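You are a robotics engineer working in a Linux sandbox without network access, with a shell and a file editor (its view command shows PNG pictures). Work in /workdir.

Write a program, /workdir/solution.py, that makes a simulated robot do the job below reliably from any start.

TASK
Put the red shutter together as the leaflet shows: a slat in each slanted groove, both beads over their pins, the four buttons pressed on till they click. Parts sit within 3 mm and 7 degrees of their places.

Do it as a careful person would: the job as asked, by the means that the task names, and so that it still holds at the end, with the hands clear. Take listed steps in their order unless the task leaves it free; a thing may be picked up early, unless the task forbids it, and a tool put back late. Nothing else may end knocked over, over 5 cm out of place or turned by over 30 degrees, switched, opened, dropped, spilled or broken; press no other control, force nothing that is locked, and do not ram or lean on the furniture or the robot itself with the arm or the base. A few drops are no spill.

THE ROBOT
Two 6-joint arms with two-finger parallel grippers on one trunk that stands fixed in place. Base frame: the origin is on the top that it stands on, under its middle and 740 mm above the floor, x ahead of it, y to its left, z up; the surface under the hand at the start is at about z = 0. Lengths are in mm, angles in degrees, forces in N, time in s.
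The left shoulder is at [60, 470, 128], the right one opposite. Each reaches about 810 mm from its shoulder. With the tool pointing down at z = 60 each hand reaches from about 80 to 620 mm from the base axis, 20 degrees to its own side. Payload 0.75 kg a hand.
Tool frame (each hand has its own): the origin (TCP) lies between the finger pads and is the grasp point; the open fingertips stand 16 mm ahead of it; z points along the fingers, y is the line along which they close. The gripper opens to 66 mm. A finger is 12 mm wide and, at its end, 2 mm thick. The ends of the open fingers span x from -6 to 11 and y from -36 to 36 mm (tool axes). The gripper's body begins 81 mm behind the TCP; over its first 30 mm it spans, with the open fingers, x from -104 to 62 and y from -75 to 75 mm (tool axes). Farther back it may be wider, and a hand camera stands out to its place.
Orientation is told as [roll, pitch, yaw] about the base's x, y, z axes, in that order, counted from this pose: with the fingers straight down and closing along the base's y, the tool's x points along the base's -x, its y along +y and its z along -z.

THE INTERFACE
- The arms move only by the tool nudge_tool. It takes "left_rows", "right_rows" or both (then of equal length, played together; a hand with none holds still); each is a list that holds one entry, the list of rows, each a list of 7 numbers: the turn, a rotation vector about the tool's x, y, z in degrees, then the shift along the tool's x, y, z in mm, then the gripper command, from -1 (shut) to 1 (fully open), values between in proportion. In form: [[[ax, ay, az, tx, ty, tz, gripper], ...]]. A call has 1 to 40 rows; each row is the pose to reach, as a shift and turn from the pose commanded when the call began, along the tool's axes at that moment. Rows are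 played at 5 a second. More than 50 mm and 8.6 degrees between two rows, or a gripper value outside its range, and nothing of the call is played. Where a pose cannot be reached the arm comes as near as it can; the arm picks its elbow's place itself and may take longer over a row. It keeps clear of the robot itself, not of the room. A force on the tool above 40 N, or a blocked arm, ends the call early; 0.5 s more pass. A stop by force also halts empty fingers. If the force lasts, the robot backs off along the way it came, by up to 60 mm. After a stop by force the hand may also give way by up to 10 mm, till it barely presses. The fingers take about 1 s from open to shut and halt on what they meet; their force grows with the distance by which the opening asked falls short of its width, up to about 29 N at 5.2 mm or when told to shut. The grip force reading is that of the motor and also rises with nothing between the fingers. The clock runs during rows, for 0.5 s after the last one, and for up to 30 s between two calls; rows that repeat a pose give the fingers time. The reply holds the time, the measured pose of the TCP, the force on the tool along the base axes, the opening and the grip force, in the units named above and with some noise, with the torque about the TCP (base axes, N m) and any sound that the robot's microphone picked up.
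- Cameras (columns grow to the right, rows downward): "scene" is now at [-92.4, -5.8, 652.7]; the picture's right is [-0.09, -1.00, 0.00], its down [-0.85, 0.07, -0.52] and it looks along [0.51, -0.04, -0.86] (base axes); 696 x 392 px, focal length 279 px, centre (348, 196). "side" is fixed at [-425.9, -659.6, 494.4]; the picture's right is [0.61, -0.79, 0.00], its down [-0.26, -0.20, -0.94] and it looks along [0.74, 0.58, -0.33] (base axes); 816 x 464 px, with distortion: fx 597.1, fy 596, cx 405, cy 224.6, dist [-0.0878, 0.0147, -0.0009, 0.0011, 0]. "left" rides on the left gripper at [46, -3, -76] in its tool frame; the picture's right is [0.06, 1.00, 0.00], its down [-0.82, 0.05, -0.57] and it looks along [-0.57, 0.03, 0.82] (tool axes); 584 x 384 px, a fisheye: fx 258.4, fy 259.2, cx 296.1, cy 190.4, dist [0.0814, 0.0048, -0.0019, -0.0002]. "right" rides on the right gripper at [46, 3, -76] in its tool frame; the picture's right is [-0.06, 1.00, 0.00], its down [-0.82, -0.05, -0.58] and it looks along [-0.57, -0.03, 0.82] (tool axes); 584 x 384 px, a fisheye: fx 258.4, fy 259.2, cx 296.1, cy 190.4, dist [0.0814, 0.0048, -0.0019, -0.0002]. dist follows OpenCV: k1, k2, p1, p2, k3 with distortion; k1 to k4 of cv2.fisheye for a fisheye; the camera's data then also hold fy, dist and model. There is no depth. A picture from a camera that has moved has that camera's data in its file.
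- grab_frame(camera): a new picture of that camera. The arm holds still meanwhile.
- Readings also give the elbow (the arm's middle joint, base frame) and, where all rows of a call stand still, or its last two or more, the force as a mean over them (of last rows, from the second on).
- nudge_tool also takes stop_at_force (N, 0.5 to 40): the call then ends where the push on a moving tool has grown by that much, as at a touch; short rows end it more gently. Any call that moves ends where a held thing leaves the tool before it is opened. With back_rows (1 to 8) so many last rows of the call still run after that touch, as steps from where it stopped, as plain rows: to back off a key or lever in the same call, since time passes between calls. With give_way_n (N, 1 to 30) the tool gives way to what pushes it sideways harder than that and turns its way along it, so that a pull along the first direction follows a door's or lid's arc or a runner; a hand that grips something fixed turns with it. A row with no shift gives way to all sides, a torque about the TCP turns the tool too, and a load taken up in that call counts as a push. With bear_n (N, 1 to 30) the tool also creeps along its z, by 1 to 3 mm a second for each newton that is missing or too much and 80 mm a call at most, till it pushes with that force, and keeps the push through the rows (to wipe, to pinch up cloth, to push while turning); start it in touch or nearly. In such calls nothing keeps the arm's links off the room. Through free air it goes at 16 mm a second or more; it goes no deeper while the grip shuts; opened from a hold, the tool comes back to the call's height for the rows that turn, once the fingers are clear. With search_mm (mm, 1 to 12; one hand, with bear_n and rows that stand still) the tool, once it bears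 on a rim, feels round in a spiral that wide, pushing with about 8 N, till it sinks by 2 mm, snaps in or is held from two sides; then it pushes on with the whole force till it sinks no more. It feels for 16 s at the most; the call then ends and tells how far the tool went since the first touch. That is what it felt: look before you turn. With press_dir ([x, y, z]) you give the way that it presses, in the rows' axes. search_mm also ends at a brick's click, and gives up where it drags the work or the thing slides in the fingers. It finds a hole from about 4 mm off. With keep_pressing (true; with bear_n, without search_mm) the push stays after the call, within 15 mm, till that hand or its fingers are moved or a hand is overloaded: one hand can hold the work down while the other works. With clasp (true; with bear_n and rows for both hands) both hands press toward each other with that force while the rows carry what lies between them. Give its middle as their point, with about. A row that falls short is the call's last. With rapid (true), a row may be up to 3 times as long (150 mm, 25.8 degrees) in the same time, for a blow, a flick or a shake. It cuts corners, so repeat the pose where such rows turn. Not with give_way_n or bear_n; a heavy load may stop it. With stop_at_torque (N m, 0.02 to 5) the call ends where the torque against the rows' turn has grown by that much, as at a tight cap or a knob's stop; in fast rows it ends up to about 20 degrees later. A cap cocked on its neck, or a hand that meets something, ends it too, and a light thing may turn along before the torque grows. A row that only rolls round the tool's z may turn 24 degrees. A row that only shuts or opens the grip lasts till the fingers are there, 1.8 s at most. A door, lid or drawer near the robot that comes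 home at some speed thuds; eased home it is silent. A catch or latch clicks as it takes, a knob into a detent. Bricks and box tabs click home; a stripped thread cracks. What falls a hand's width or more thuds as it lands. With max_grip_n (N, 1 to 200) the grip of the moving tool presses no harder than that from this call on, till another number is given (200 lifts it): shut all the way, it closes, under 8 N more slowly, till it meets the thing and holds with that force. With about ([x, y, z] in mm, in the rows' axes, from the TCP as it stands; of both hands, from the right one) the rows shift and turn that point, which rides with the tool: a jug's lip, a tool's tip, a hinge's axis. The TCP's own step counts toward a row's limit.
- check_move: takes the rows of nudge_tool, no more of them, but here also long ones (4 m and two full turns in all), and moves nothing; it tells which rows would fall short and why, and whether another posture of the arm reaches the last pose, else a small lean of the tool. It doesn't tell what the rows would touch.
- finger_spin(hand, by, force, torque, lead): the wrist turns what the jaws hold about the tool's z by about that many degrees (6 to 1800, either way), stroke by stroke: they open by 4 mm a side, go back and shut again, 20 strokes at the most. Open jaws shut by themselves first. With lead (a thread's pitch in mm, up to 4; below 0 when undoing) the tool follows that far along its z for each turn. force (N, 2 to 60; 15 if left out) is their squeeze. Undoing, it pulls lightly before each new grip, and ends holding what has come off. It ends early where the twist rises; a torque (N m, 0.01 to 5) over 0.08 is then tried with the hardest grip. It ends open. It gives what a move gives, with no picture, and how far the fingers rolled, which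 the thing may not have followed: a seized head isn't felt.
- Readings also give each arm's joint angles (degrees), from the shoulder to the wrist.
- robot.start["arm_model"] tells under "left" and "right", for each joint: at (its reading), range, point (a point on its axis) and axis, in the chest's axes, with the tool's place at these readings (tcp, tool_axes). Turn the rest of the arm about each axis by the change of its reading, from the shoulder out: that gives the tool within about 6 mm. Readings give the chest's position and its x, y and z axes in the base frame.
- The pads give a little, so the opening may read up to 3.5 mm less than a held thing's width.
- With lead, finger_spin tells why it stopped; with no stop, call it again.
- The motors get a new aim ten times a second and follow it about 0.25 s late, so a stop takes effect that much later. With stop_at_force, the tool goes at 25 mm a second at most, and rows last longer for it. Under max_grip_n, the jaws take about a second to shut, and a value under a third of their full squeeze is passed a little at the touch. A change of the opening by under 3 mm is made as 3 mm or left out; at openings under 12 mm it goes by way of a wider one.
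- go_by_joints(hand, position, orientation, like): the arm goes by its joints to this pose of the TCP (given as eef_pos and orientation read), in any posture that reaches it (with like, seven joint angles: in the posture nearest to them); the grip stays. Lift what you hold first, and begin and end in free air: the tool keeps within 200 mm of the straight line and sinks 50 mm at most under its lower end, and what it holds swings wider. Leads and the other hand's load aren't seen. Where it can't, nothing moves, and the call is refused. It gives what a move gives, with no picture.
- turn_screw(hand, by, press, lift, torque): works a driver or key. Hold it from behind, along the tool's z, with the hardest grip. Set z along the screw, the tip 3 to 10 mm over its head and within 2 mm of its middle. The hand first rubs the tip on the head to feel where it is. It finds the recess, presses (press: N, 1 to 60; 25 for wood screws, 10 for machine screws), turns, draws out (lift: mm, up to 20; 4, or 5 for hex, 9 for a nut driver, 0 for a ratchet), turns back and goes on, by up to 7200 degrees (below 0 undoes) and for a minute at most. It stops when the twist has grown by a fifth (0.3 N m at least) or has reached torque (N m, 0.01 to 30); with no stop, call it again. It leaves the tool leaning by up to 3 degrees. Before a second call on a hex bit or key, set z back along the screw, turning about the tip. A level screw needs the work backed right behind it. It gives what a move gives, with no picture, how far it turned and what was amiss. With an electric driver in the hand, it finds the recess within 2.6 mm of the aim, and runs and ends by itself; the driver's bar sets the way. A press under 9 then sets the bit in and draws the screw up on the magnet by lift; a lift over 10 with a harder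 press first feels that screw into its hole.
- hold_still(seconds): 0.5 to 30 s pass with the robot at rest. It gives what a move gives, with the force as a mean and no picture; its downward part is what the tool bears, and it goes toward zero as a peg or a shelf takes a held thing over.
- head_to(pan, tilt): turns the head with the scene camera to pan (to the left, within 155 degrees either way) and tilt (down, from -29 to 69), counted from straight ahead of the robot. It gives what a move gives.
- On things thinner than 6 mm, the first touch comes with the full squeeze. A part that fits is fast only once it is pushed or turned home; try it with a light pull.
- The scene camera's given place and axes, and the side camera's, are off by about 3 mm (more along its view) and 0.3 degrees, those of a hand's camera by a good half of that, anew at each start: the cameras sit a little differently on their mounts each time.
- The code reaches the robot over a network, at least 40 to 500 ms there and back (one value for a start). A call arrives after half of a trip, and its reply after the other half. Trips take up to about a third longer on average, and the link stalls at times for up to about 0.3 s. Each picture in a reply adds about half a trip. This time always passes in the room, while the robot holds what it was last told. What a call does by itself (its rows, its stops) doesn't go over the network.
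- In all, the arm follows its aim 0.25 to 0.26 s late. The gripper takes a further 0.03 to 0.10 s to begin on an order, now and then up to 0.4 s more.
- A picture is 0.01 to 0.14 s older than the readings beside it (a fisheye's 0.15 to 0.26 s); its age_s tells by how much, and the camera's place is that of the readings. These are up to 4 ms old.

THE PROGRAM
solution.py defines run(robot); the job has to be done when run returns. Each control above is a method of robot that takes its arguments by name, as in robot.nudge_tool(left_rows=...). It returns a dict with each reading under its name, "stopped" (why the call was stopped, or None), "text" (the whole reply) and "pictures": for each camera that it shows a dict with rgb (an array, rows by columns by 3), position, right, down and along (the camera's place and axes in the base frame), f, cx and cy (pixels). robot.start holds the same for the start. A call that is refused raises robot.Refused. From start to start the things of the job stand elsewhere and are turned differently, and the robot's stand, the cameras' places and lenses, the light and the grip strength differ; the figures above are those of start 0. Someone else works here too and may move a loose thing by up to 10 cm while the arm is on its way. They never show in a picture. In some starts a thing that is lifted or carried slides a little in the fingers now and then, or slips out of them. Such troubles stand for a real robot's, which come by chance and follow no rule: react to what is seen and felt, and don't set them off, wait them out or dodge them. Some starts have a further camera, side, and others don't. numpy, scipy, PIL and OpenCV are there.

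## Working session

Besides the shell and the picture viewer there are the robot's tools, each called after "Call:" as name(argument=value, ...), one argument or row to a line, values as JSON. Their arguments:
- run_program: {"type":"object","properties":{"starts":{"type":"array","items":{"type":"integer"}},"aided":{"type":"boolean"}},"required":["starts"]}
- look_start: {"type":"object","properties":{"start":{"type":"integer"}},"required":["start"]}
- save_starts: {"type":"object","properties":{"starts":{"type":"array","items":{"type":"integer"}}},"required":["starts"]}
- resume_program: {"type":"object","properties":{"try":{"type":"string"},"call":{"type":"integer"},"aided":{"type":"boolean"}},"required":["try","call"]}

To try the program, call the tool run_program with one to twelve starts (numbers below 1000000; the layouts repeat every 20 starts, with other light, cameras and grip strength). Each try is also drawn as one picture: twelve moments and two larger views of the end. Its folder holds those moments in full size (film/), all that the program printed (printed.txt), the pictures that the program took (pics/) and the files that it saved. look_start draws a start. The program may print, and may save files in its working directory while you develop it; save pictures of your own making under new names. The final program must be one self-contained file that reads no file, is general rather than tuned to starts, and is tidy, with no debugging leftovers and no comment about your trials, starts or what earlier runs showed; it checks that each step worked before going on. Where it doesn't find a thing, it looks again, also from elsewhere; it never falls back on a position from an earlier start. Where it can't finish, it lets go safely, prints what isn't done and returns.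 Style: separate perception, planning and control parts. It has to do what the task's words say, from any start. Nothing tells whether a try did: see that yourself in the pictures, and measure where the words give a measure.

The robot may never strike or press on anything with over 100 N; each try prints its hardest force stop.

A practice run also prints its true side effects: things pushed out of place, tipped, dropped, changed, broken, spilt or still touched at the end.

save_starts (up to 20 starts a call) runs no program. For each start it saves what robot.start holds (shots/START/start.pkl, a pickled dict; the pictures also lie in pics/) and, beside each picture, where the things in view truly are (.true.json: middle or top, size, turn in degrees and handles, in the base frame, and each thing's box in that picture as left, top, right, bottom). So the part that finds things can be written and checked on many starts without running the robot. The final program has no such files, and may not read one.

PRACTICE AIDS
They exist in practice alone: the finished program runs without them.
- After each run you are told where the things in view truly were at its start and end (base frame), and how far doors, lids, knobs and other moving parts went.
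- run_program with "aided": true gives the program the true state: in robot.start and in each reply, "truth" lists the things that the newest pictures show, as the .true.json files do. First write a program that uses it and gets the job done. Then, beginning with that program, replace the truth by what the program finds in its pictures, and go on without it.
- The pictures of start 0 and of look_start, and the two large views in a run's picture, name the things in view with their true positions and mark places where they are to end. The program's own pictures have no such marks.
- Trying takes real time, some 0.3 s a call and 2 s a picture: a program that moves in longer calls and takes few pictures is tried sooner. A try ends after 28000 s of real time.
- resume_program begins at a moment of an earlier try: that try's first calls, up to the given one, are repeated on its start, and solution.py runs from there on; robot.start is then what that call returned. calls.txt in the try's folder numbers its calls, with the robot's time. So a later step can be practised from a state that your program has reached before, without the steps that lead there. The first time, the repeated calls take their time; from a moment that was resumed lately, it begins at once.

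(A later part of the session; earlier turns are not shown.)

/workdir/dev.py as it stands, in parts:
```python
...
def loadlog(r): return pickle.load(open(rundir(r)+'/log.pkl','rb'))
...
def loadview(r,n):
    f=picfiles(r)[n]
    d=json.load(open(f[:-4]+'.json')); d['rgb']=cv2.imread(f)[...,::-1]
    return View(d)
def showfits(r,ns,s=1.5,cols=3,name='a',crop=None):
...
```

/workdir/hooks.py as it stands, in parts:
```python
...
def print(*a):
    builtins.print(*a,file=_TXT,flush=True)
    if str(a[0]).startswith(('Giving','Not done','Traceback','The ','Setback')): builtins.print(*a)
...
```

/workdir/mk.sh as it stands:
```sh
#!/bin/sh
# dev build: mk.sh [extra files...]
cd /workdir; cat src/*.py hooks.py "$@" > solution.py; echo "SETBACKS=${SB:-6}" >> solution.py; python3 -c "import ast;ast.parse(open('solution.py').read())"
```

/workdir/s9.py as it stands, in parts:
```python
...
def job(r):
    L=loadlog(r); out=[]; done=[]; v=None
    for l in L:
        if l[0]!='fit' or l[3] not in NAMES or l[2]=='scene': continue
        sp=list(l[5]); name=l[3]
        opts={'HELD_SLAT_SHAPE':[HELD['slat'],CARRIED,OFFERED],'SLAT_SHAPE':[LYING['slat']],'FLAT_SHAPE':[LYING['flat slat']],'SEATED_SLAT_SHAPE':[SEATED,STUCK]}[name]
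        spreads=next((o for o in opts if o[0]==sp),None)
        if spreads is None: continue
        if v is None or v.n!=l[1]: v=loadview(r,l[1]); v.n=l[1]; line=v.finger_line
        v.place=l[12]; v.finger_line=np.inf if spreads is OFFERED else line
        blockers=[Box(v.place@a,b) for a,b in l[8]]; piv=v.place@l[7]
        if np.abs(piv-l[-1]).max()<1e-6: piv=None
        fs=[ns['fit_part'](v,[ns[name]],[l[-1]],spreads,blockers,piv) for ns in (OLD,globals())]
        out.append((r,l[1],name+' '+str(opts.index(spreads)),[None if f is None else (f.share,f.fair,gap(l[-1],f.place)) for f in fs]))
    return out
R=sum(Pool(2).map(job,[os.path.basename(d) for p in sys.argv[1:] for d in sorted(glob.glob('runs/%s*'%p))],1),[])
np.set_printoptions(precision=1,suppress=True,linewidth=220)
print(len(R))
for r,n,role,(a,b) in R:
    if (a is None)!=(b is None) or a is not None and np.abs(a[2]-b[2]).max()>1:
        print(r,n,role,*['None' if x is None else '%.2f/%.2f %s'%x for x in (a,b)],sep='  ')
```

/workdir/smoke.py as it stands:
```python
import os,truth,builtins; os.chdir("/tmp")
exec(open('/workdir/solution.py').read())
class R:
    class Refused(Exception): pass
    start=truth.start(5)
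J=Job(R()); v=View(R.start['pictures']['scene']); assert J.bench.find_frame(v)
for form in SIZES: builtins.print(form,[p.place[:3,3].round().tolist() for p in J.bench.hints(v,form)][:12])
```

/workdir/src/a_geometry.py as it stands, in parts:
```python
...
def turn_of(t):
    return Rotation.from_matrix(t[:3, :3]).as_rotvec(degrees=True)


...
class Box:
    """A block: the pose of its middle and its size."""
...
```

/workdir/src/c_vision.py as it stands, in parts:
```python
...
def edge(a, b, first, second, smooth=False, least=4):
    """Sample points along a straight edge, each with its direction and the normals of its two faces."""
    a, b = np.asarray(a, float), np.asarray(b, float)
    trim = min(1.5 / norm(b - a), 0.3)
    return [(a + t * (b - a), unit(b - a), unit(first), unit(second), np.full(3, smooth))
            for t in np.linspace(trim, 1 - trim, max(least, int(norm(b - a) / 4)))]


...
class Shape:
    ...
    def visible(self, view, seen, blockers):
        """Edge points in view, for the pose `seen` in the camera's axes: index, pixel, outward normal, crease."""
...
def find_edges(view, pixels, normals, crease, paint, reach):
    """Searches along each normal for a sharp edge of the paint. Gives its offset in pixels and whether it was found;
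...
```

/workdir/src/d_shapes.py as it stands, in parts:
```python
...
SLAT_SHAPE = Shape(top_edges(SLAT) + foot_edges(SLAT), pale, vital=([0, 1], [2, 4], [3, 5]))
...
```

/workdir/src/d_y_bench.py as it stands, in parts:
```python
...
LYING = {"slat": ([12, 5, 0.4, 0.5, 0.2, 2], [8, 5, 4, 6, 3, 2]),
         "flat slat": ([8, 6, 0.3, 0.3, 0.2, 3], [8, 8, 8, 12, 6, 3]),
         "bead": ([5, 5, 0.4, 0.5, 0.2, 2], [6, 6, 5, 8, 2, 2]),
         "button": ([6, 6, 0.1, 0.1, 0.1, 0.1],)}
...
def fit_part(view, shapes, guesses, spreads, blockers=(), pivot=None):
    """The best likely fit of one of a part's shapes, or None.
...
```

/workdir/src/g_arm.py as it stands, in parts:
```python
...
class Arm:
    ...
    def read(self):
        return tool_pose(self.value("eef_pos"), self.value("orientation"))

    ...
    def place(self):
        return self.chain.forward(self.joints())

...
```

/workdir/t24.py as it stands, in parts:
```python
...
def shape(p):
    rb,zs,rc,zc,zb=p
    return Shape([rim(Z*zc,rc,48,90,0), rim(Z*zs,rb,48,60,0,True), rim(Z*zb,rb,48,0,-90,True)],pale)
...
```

```bash
cd /workdir; kill -- -$(cat /tmp/bash_jobs.1000/fdc26c39a129/pid); sleep 1
python3 - <<'E'
s=open('s9.py').read()
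i=s.index("R=sum(Pool(2)")
s=s[:i]+'''np.set_printoptions(precision=1,suppress=True,linewidth=220)
for R in Pool(2).imap_unordered(job,[os.path.basename(d) for p in sys.argv[1:] for d in sorted(glob.glob('runs/%s*'%p))],1):
    print('#',R[0][0] if R else None,len(R),flush=True)
    for r,n,role,(a,b) in R:
        if (a is None)!=(b is None) or a is not None and np.abs(a[2]-b[2]).max()>1:
            print(r,n,role,*['None' if x is None else '%.2f/%.2f %s'%x for x in (a,b)],sep='  ',flush=True)
'''
s=s.replace("        if l[0]!='fit' or","        if l[0]=='fit' and r=='055_start132' and l[1]>70: break\n        if l[0]!='fit' or")
open('s9.py','w').write(s)
E
(timeout 3000 python3 s9.py 055_start132 051_start116 055_start12 051_start11 > /tmp/s9.txt 2>&1 &) ; sleep 560; cat /tmp/s9.txt
```

```text
# 055_start132 78
# 051_start116 101
051_start116  58  SEATED_SLAT_SHAPE 0  1.00/1.00 [ 1.2 -6.4 11.4  1.4  1.1  0.5]  0.85/0.85 [-0.1 -6.6  9.9 -1.6 -0.8 -0.8]
051_start116  59  SEATED_SLAT_SHAPE 0  None  0.84/0.84 [ 0.1 -6.6  9.6 -1.6 -0.7 -0.7]
051_start116  81  HELD_SLAT_SHAPE 0  None  0.82/0.83 [-0.   0.  -0.1  0.   0.   0.1]
051_start116  84  HELD_SLAT_SHAPE 0  None  0.86/0.87 [ 0.1  0.  -0.1  0.   0.1  0. ]
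051_start116  88  HELD_SLAT_SHAPE 0  None  0.86/0.86 [-0.   0.1 -0.1  0.   0.1  0. ]
051_start116  94  HELD_SLAT_SHAPE 0  0.57/0.78 [ 0.1  1.2 -1.   0.1  4.4  2.3]  0.83/0.83 [-0.  0.  0. -0. -0.  0.]
051_start116  98  HELD_SLAT_SHAPE 0  None  0.81/0.82 [ 0. -0. -0.  0.  0.  0.]
# 055_start125 75
055_start125  62  SEATED_SLAT_SHAPE 0  0.97/0.97 [ 0.9  0.9 -3.1 -1.  -0.8 -0.7]  0.86/0.86 [ 0.4  0.3 -1.2  0.1  0.2  0. ]
# 055_start124 81
055_start124  13  SLAT_SHAPE 0  1.00/1.00 [ 0.5 -3.3 -4.2 -8.4 -1.3  1. ]  0.77/0.77 [ 0.2 -0.4 -0.   0.   0.   1. ]
055_start124  13  SLAT_SHAPE 0  None  0.89/0.89 [-15.7   3.1  -0.5   0.7  -0.8   0.9]
055_start124  48  SEATED_SLAT_SHAPE 0  0.93/0.93 [ 0.5  1.1 -3.2 -1.1 -0.7 -0.6]  0.86/0.86 [ 0.1 -0.2  0.   0.1  0.   0. ]
# 055_start127 73
# 055_start126 101
055_start126  52  SLAT_SHAPE 0  1.00/1.00 [-0.4  0.2 -1.6 -0.  -0.3  0. ]  0.85/0.85 [-0.5  0.2 -0.  -0.2  0.   0. ]
055_start126  73  SLAT_SHAPE 0  1.00/1.00 [-0.3 -0.  -1.6 -0.1 -0.1 -0. ]  0.83/0.83 [-2.   0.4 -0.   0.1 -0.  -0. ]
# 055_start128 73
# 055_start129 73
055_start129  12  SLAT_SHAPE 0  1.00/1.00 [ 1.2 -2.5 -2.4 -5.7 -5.6  1.6]  0.77/0.77 [-0.7  0.   0.   0.  -0.   1.1]
055_start129  23  SEATED_SLAT_SHAPE 0  0.88/0.93 [ 0.6  0.9 -3.1 -1.  -0.9 -0.7]  0.89/0.93 [ 0.3  0.2 -0.8  0.1 -0.1  0. ]
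055_start129  62  SEATED_SLAT_SHAPE 0  0.89/0.89 [-1.2  0.  -0.3  0.   0.   0. ]  0.85/0.85 [ 0.2 -0.3  0.4  0.   0.1  0. ]
# 051_start112 77
# 051_start113 70
# 051_start115 77
051_start115  72  HELD_SLAT_SHAPE 0  0.70/0.94 [-0.1  1.  -1.7 -0.   4.5  2.7]  0.82/0.83 [ 0.1 -0.2  0.5  0.2 -0.3  0.1]
051_start115  78  SEATED_SLAT_SHAPE 0  0.94/0.94 [ 1.   1.  -2.8 -1.1 -0.8 -0.7]  0.92/0.92 [ 0.5  0.4 -0.9  0.   0.2  0. ]
# 051_start114 73
# 051_start117 73
# 051_start116 101
051_start116  58  SEATED_SLAT_SHAPE 0  1.00/1.00 [ 1.2 -6.4 11.4  1.4  1.1  0.5]  0.85/0.85 [-0.1 -6.6  9.9 -1.6 -0.8 -0.8]
051_start116  59  SEATED_SLAT_SHAPE 0  None  0.84/0.84 [ 0.1 -6.6  9.6 -1.6 -0.7 -0.7]
051_start116  81  HELD_SLAT_SHAPE 0  None  0.82/0.83 [-0.   0.  -0.1  0.   0.   0.1]
051_start116  84  HELD_SLAT_SHAPE 0  None  0.86/0.87 [ 0.1  0.  -0.1  0.   0.1  0. ]
051_start116  88  HELD_SLAT_SHAPE 0  None  0.86/0.86 [-0.   0.1 -0.1  0.   0.1  0. ]
051_start116  94  HELD_SLAT_SHAPE 0  0.57/0.78 [ 0.1  1.2 -1.   0.1  4.4  2.3]  0.83/0.83 [-0.  0.  0. -0. -0.  0.]
051_start116  98  HELD_SLAT_SHAPE 0  None  0.81/0.82 [ 0. -0. -0.  0.  0.  0.]
# 051_start118 76
# 051_start119 80
051_start119  13  SLAT_SHAPE 0  1.00/1.00 [ 2.8 -2.3 -3.8 -3.4 -5.7 -0.6]  0.80/0.80 [ 0.5 -0.2 -0.  -0.  -0.  -1.2]
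```

```bash
cd /workdir; cat t79.py; python3 t79.py 055_start132 13 62 63 2>&1 | cut -c1-220 | head -40; cat hooks.py | head -90
```

```text
from dev import *
np.set_printoptions(precision=1,suppress=True,linewidth=220)
r=sys.argv[1]; L=loadlog(r)
for n in map(int,sys.argv[2:]):
    for l in L:
        if l[0]=='fit' and l[1]==n and l[3]!='FRAME_SHAPE':
            P=l[12]@l[9]; G=l[-1]
            print(n,l[3],'guess',G[:3,3],turn_of(G),'spread',list(l[5]),'->',P[:3,3],turn_of(P),l[10],'%.2f'%l[11])
13 SLAT_SHAPE guess [290.  239.7  24. ] [0. 0. 9.] spread [12, 5, 0.4, 0.5, 0.2, 2] -> [291.7 239.9  24. ] [0.  0.  8.1] 86 0.77
13 SLAT_SHAPE guess [290.  239.7  24. ] [0. 0. 9.] spread [8, 5, 4, 6, 3, 2] -> [293.3 233.7  20.7] [-16.2  -4.    8.5] 102 1.00
13 SLAT_SHAPE guess [280.9 306.6  24. ] [0. 0. 9.] spread [12, 5, 0.4, 0.5, 0.2, 2] -> [282.3 306.7  24. ] [-0.3 -0.   8.1] 102 0.96
13 SLAT_SHAPE guess [295.4 205.6  24. ] [0. 0. 9.] spread [12, 5, 0.4, 0.5, 0.2, 2] -> [296.5 206.5  24. ] [0.  0.  8.1] 70 0.76
13 SLAT_SHAPE guess [295.4 205.6  24. ] [0. 0. 9.] spread [8, 5, 4, 6, 3, 2] -> [298.  200.7  20.9] [-13.5  -3.4   8.7] 75 0.83
13 SLAT_SHAPE guess [287.8 272.8  24. ] [0. 0. 9.] spread [12, 5, 0.4, 0.5, 0.2, 2] -> [287.  273.3  23.3] [0.4 0.  8.1] 88 0.81
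13 SLAT_SHAPE guess [287.8 272.8  24. ] [0. 0. 9.] spread [8, 5, 4, 6, 3, 2] -> [287.  273.1  22.5] [0.1 0.4 8.1] 85 1.00
13 SLAT_SHAPE guess [282.8 170.2  24. ] [0. 0. 9.] spread [12, 5, 0.4, 0.5, 0.2, 2] -> [301.5 173.1  24. ] [ 0.  -0.   8.1] 54 0.73
13 SLAT_SHAPE guess [282.8 170.2  24. ] [0. 0. 9.] spread [8, 5, 4, 6, 3, 2] -> [302.9 161.6  15.7] [-19.7  -1.4   8. ] 68 0.92
62 SLAT_SHAPE guess [291.7 238.7  24. ] [0.  0.  8.9] spread [12, 5, 0.4, 0.5, 0.2, 2] -> [291.2 239.8  24. ] [-0.1 -0.   8. ] 89 0.76
62 SLAT_SHAPE guess [293.3 233.7  20.7] [-16.2  -4.    8.5] spread [12, 5, 0.4, 0.5, 0.2, 2] -> [293.2 233.8  20.7] [-16.2  -4.    8.3] 84 0.90
63 HELD_SLAT_SHAPE guess [381.2  -0.1 208.5] [ 52.2  91.1 -90.5] spread [2, 2, 2, 0.5, 0.5, 0.5] -> [380.    3.5 206.1] [ 52.5  90.7 -90.9] 60 0.56
63 HELD_SLAT_SHAPE guess [381.2  -0.1 208.5] [ 52.2  91.1 -90.5] spread [4, 4, 4, 1, 3, 3] -> [385.9   7.4 215.2] [ 59.2  93.2 -91.9] 67 0.80
63 HELD_SLAT_SHAPE guess [381.2  -0.1 208.5] [ 52.2  91.1 -90.5] spread [10, 3, 8, 1, 5, 2] -> [379.7  21.9 206.1] [ 54.5  91.9 -90.8] 70 0.79

# ---- dev hooks
import pickle,time,traceback
np.set_printoptions(precision=2,suppress=True,linewidth=200)
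LOG=[]
import builtins
_TXT=open('log.txt','w')
def print(*a):
    builtins.print(*a,file=_TXT,flush=True)
    if str(a[0]).startswith(('Giving','Not done','Traceback','The ','Setback')): builtins.print(*a)
def note(*a): LOG.append(a)
_call=Link.call
def call(self,name,**k):
    self.n=getattr(self,'n',0)+1
    r=_call(self,name,**k)
    extra=[l for l in r['text'].split('\n') if not l.startswith(('clock','left_','right_','chest','head pan','stops so far','stopped')) and 'joints allow' not in l] if name!='grab_frame' else []
    if extra or r.get('stopped'): print('  [%d]'%self.n,name,(r.get('stopped') or '')[:150],' | '.join(extra)[:200])
    note('call',self.n,name,k,{a:b for a,b in r.items() if a not in('pictures','text')}); return r
Link.call=call
_pic=Link.picture
def picture(self,camera):
    v=_pic(self,camera); self.p=getattr(self,'p',-1)+1; v.n=self.p; note('pic',v.n,self.n); v.camera=camera; return v
Link.picture=picture
_fit=fit_shape
def fit_shape(view,shape,seen,spread,reaches=(8,5,3,2),pivot=None,blockers=()):
    f=_fit(view,shape,seen,spread,reaches,pivot,blockers)
    name=[k for k,v in globals().items() if v is shape and k.endswith('SHAPE')]
    rec=('fit',getattr(view,'n',-1),getattr(view,'camera','scene'),name[0] if name else '?',seen,spread,reaches,pivot,[(b.place,2*b.half) for b in blockers],f.seen,f.count,f.share,view.place.copy(),getattr(view,'joints',None),f.covariance)
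    f.rec=rec
    return f
_fit_in=fit_in
LAST={}
def fit_in(view,shape,place,*a,**k):
    f=_fit_in(view,shape,place,*a,**k); LOG.append(f.rec+(place,)); LAST.setdefault('fits',[]).append('%d/%.2f'%(f.count,f.share)+('/%.2f'%f.fair)*bool(f.fair!=f.share)); return f
def fits(): return ' '.join(LAST.pop('fits',[])[:6])
_learn=Friction.learn
def learn(self,loads,way,lead):
    note('land',id(self),loads,way,lead,self.lead(loads,way)); _learn(self,loads,way,lead)
Friction.learn=learn
def six(t): return np.r_[t[:3,3],turn_of(t)].round(1)
def wrap(cls,name,before=None,after=None):
    f=getattr(cls,name)
    def g(self,*a,**k):
        s=before(self,*a,**k) if before else None
        r=f(self,*a,**k)
        if after: after(self,r,s,*a,**k)
        return r
    setattr(cls,name,g)
def pn(link): return 'c%d p%d'%(getattr(link,'n',0),getattr(link,'p',-1))
wrap(Job,'take',lambda J,part,seat,way: print(pn(J.link),'TAKE',part.form,part.place[:3,3].round(),'->',seat[:3,3].round(),way.arm.side,way.lean,'t=%.0f'%J.link.reading['clock']))
wrap(Job,'look_for',lambda J,*a: fits(),lambda J,r,s,forms,point,*a: print(pn(J.link),'look',*forms,point.round(),'lacking',J.bench.lacking(forms[0].split()[-1])))
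wrap(Job,'pass_slat',lambda J,g: print(pn(J.link),' PASS'))
wrap(Job,'set_down',lambda J,*a: print(pn(J.link),' SET DOWN'))
def _a(J,r,s,arm,place,fitting):
    LAST['place']=place=lifted(place,-fitting.above); print('   above',six(inv(place)@arm.place()@arm.held),arm.side)
wrap(Job,'line_up',None,_a)
def _a(J,r,s,arm,seat):
    place=LAST.pop('place'); note('lower',arm.part.kind,arm.side,r)
    print('   last',six(inv(place)@arm.place()@arm.held),'F',arm.value('wrist_force')) if r else print('   MISS')
wrap(Job,'insert',lambda *a: LAST.pop('place',0),_a)
def _a(J,r,s,arm,place): print('   stand d',gap(s[0],arm.held)[2].round(1),'calls',J.link.n-s[1],'F',arm.value('wrist_force'))
wrap(Job,'stand',lambda J,arm,*a: (arm.held,J.link.n),_a)
def _b(B,arm,view,*a): fits(); return arm.held
def _a(B,r,s,arm,view,*a):
    d=gap(s,arm.held).round(1)
    if 'place' in LAST: print('   p%d stage'%view.n,six(inv(LAST['place'])@arm.place()@arm.held),'F',arm.value('wrist_force'),'d',d,fits(),'' if r else 'NOFIT')
    else: print('   p%d held d'%view.n,d,fits(),'' if r else 'NOFIT')
wrap(Bench,'see_held',_b,_a)
wrap(Bench,'see_frame',lambda *a: fits(),lambda B,r,s,arm,view: print('   p%d NOFRAME'%view.n,fits()) if r is B.frame and B.free_seats('bead') else None)
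wrap(Bench,'see_seated',lambda *a: fits(),lambda B,r,s,arm,view,part: print('   p%d seated'%view.n,None if r is None else round(max(apply(r,X*e*SIZES[part.kind]/2)[2] for e in(1,-1)),1),fits(),'' if r is None or norm(r[:3,3])<4 else six(r)))
_off=Bench.see_offered
def see_offered(view,place,giver):
    fits(); r=_off(view,place,giver); print('   p%d offered'%view.n,'NOFIT' if r is None else six(inv(place)@r),fits()); return r
Bench.see_offered=staticmethod(see_offered)
def _b(A,*a): return six(inv(LAST['place'])@A.place()@A.held)[:3] if A.part and 'place' in LAST else None
def _a(A,r,s,point,force): print('   push',round(norm(force),1),A.value('eef_pos'),A.value('wrist_force')) if s is None else print('   coax',s,'->',_b(A),A.value('wrist_force'))
wrap(Arm,'push',_b,_a)
def dump(): pickle.dump(LOG,open('log.pkl','wb'))
_run=run
def run(robot):
    t=time.time(); c=time.process_time()
    try: (go if 'go' in globals() else _run)(robot)
    except Exception: print(traceback.format_exc()[-1200:])
    finally: dump(); print('END real %.0f cpu %.0f'%(time.time()-t,time.process_time()-c))

# ---- snapshots
SNAPS=[]; SIGHT=[]
wrap(Calibration,'learn_grip',lambda C,arm,seen: SIGHT.append((arm.side,seen)))
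wrap(Calibration,'learn_frame',lambda C,arm,joints,fit: SIGHT.append((arm.side,joints,fit.seen,fit.covariance)))
def seat_index(p): return next((i for i,s in enumerate(SEATS[p.kind]) if s is p.seat),None)
```

```bash
cd /workdir; sed -n 1,200p /tmp/s9.txt | tail -n +45 | cut -c1-200; cat > t80.py <<'E'
from dev import *
np.set_printoptions(precision=2,suppress=True,linewidth=220)
r=sys.argv[1]; L=loadlog(r)
for n in map(int,sys.argv[2:]):
    v=loadview(r,n)
    for l in L:
        if l[0]=='fit' and l[1]==n and l[3]=='SLAT_SHAPE':
            v.place=l[12]; shape=SLAT_SHAPE; blockers=[Box(a,b) for a,b in l[8]]
            index,pixels,normals,crease=shape.visible(v,l[9],blockers)
            off,found,hidden,faded,ending=find_edges(v,pixels,normals,crease,shape.paint,2)
            m=index[found&(np.abs(off)<1.2)]; t=index[found|~hidden]
            P=l[12]@l[9]
            print(n,P[:3,3].round(),turn_of(P).round(),'%.2f'%l[11],'hits',np.bincount(shape.edge[m],minlength=8),'tests',np.bincount(shape.edge[t],minlength=8),'faded',np.bincount(shape.edge[index[faded&~found]],minlength=8))
E
python3 t80.py 055_start132 13 62; python3 -c "
from dev import *
showfits('055_start132',[13,62],2,2)"
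```

```text
13 [292. 240.  24.] [0. 0. 8.] 0.77 hits [ 4  4 39 38  0  0  0  0] tests [ 4  4 39 38 17  0  0  0] faded [0 0 0 0 0 0 0 0]
13 [293. 234.  21.] [-16.  -4.   8.] 1.00 hits [ 4  4 39 38 17  0  0  0] tests [ 4  4 39 38 17  0  0  0] faded [0 0 0 0 0 0 0 0]
13 [282. 307.  24.] [-0. -0.  8.] 0.96 hits [ 4  4 39 39 17  0  0  0] tests [ 4  4 39 39 17  0  0  0] faded [0 0 0 0 0 0 0 0]
13 [297. 206.  24.] [0. 0. 8.] 0.76 hits [ 4  4 32 30  0  0  0  0] tests [ 4  4 33 30 17  0  0  0] faded [0 0 0 0 0 0 0 0]
13 [298. 201.  21.] [-13.  -3.   9.] 0.83 hits [ 4  4 32 30  7  0  0  0] tests [ 4  4 32 30 16  0  0  0] faded [0 0 0 0 0 0 0 0]
13 [287. 273.  23.] [0. 0. 8.] 0.81 hits [ 4  4 39 38  3  0  0  0] tests [ 4  4 39 38 17  0  0  0] faded [0 0 0 0 0 0 0 0]
13 [287. 273.  23.] [0. 0. 8.] 1.00 hits [ 4  4 39 38  4  0  0  0] tests [ 4  4 39 38 17  0  0  0] faded [0 0 0 0 0 0 0 0]
13 [302. 173.  24.] [ 0. -0.  8.] 0.73 hits [ 0  4 24 25  0  0  0  0] tests [ 0  4 24 25 16  0  0  0] faded [0 0 0 0 0 0 0 0]
13 [303. 162.  16.] [-20.  -1.   8.] 0.92 hits [ 0  4 26 26 11  0  0  0] tests [ 0  4 26 26 17  0  0  0] faded [0 0 0 0 0 0 0 0]
62 [291. 240.  24.] [-0. -0.  8.] 0.76 hits [ 4  3 39 39  5  0  0  0] tests [ 4  4 39 39 17  0  0  0] faded [0 0 0 0 0 0 0 0]
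62 [293. 234.  21.] [-16.  -4.   8.] 0.90 hits [ 4  3 39 39  0  0  0  0] tests [ 4  4 39 39  0  0  0  0] faded [0 0 0 0 0 0 0 0]
```

View /workdir/v/a.png

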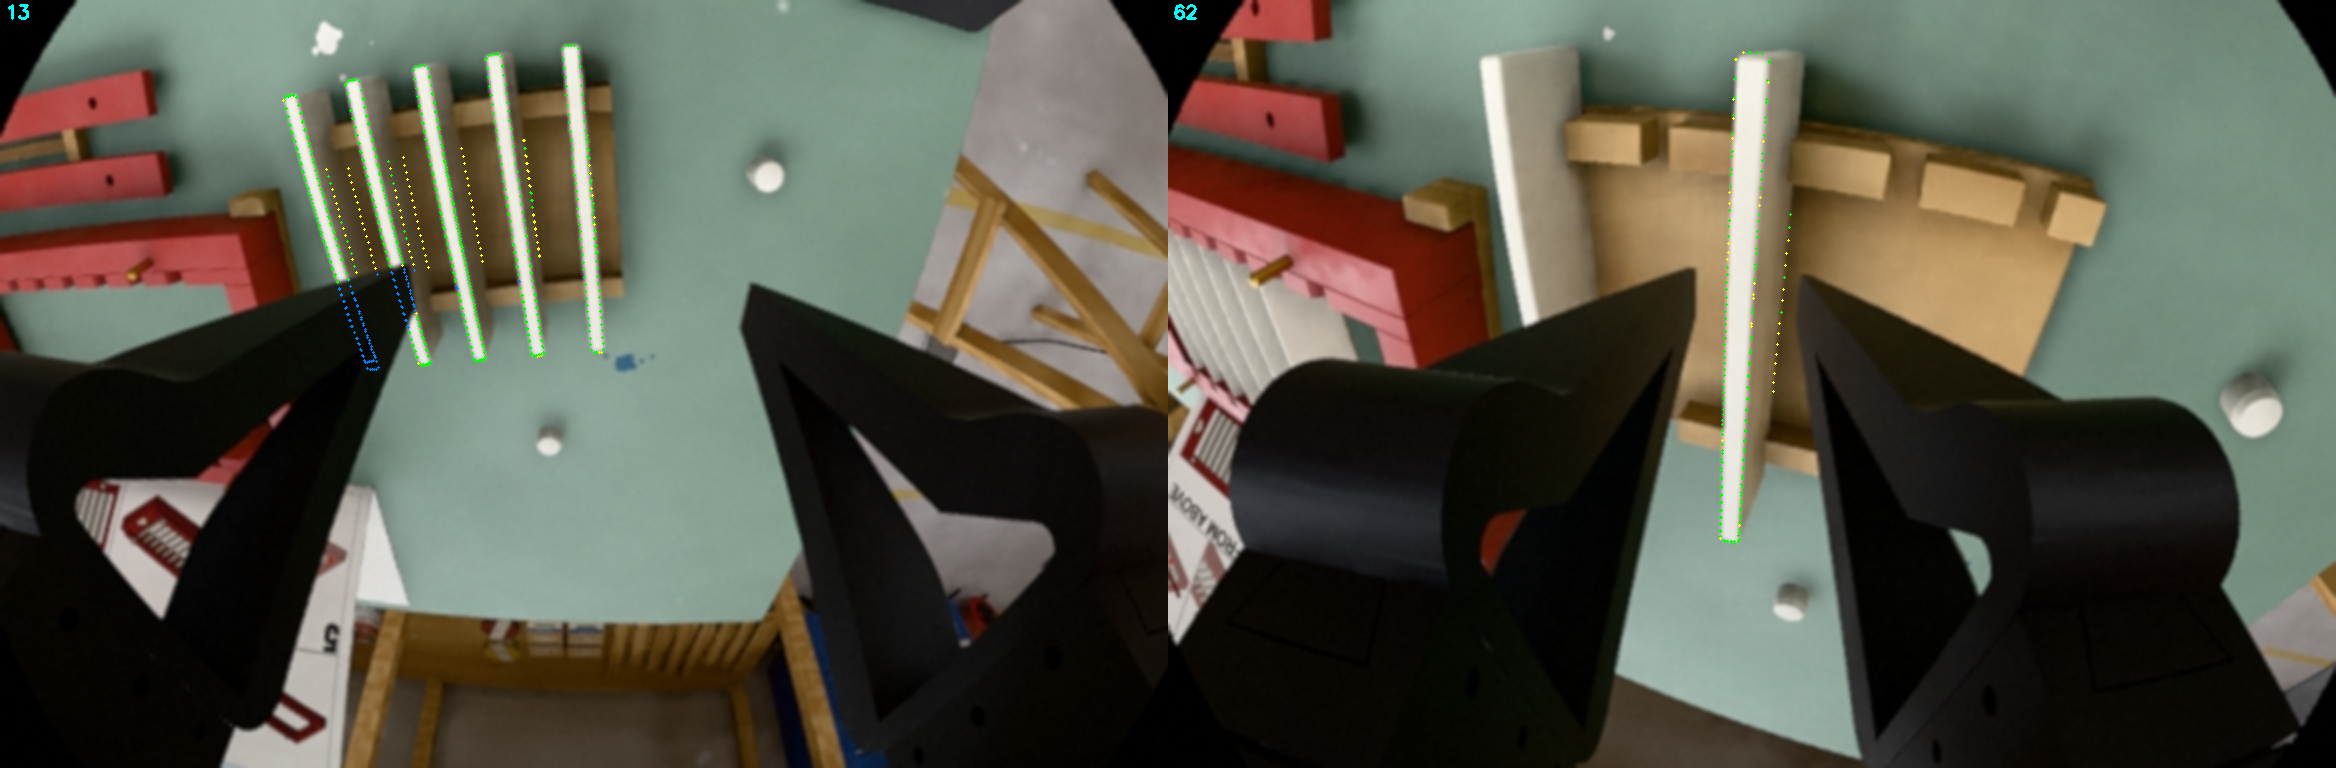

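```bash
cd /workdir; cat > t81.py <<'E'
from dev import *
np.set_printoptions(precision=2,suppress=True,linewidth=220)
r='055_start132'; L=loadlog(r); n=62
v=loadview(r,n); F=[l for l in L if l[0]=='fit' and l[1]==n and l[3]=='SLAT_SHAPE']
v.place=F[0][12]; blockers=[Box(v.place@a,b) for a,b in F[0][8]]
f=fit_part(v,[SLAT_SHAPE],[l[-1] for l in F],LYING['slat'],blockers)
print(f.place[:3,3],turn_of(f.place),f.share,f.votes)
E
python3 t81.py; tail -n +44 /tmp/s9.txt | cut -c1-200; ps aux | grep s9.py | wc -l
```

```text
[291.19 239.79  23.97] [-0.09 -0.02  8.  ] 0.7601809954751132 19.764705882352942
1
```

```bash
cd /workdir; SB=14 ./mk.sh; python3 smoke.py 2>&1 | tail -5; python3 lint.py | grep -v "unused local" | head; awk 'length>120' src/*.py
```

```text
slat [[281.0, -416.0, 24.0], [292.0, -449.0, 24.0], [245.0, 223.0, 24.0], [263.0, 288.0, 24.0], [254.0, 256.0, 24.0], [272.0, -383.0, 24.0], [237.0, 190.0, 24.0], [272.0, 321.0, 24.0], [301.0, -483.0, 24.0], [382.0, -372.0, 24.0], [180.0, -495.0, 24.0], [167.0, 572.0, 24.0]]
flat slat [[3.0, 555.0, 46.0], [-23.0, 552.0, 24.0], [-41.0, -553.0, 24.0], [4.0, -557.0, 46.0], [-26.0, 568.0, 4.0], [-26.0, -568.0, 4.0], [251.0, 196.0, 4.0], [286.0, -401.0, 4.0], [277.0, -387.0, 24.0], [264.0, -373.0, 46.0], [241.0, 189.0, 24.0], [231.0, 183.0, 46.0]]
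bead [[139.0, -102.0, 16.0], [97.0, -105.0, 16.0]]
button [[120.0, 272.0, 8.0], [122.0, -372.0, 8.0], [-36.0, -98.0, 8.0], [96.0, 158.0, 8.0], [254.0, -324.0, 8.0], [360.0, 322.0, 8.0], [-60.0, 232.0, 8.0], [620.0, 460.0, 8.0], [222.0, -516.0, 8.0], [120.0, -286.0, 8.0], [146.0, -292.0, 8.0], [100.0, 82.0, 8.0]]
undefined go run
unused def restore
unused def carry_on
unused def __getattr__
unused global restore
unused global carry_on
unused attr camera
blank3 []
```

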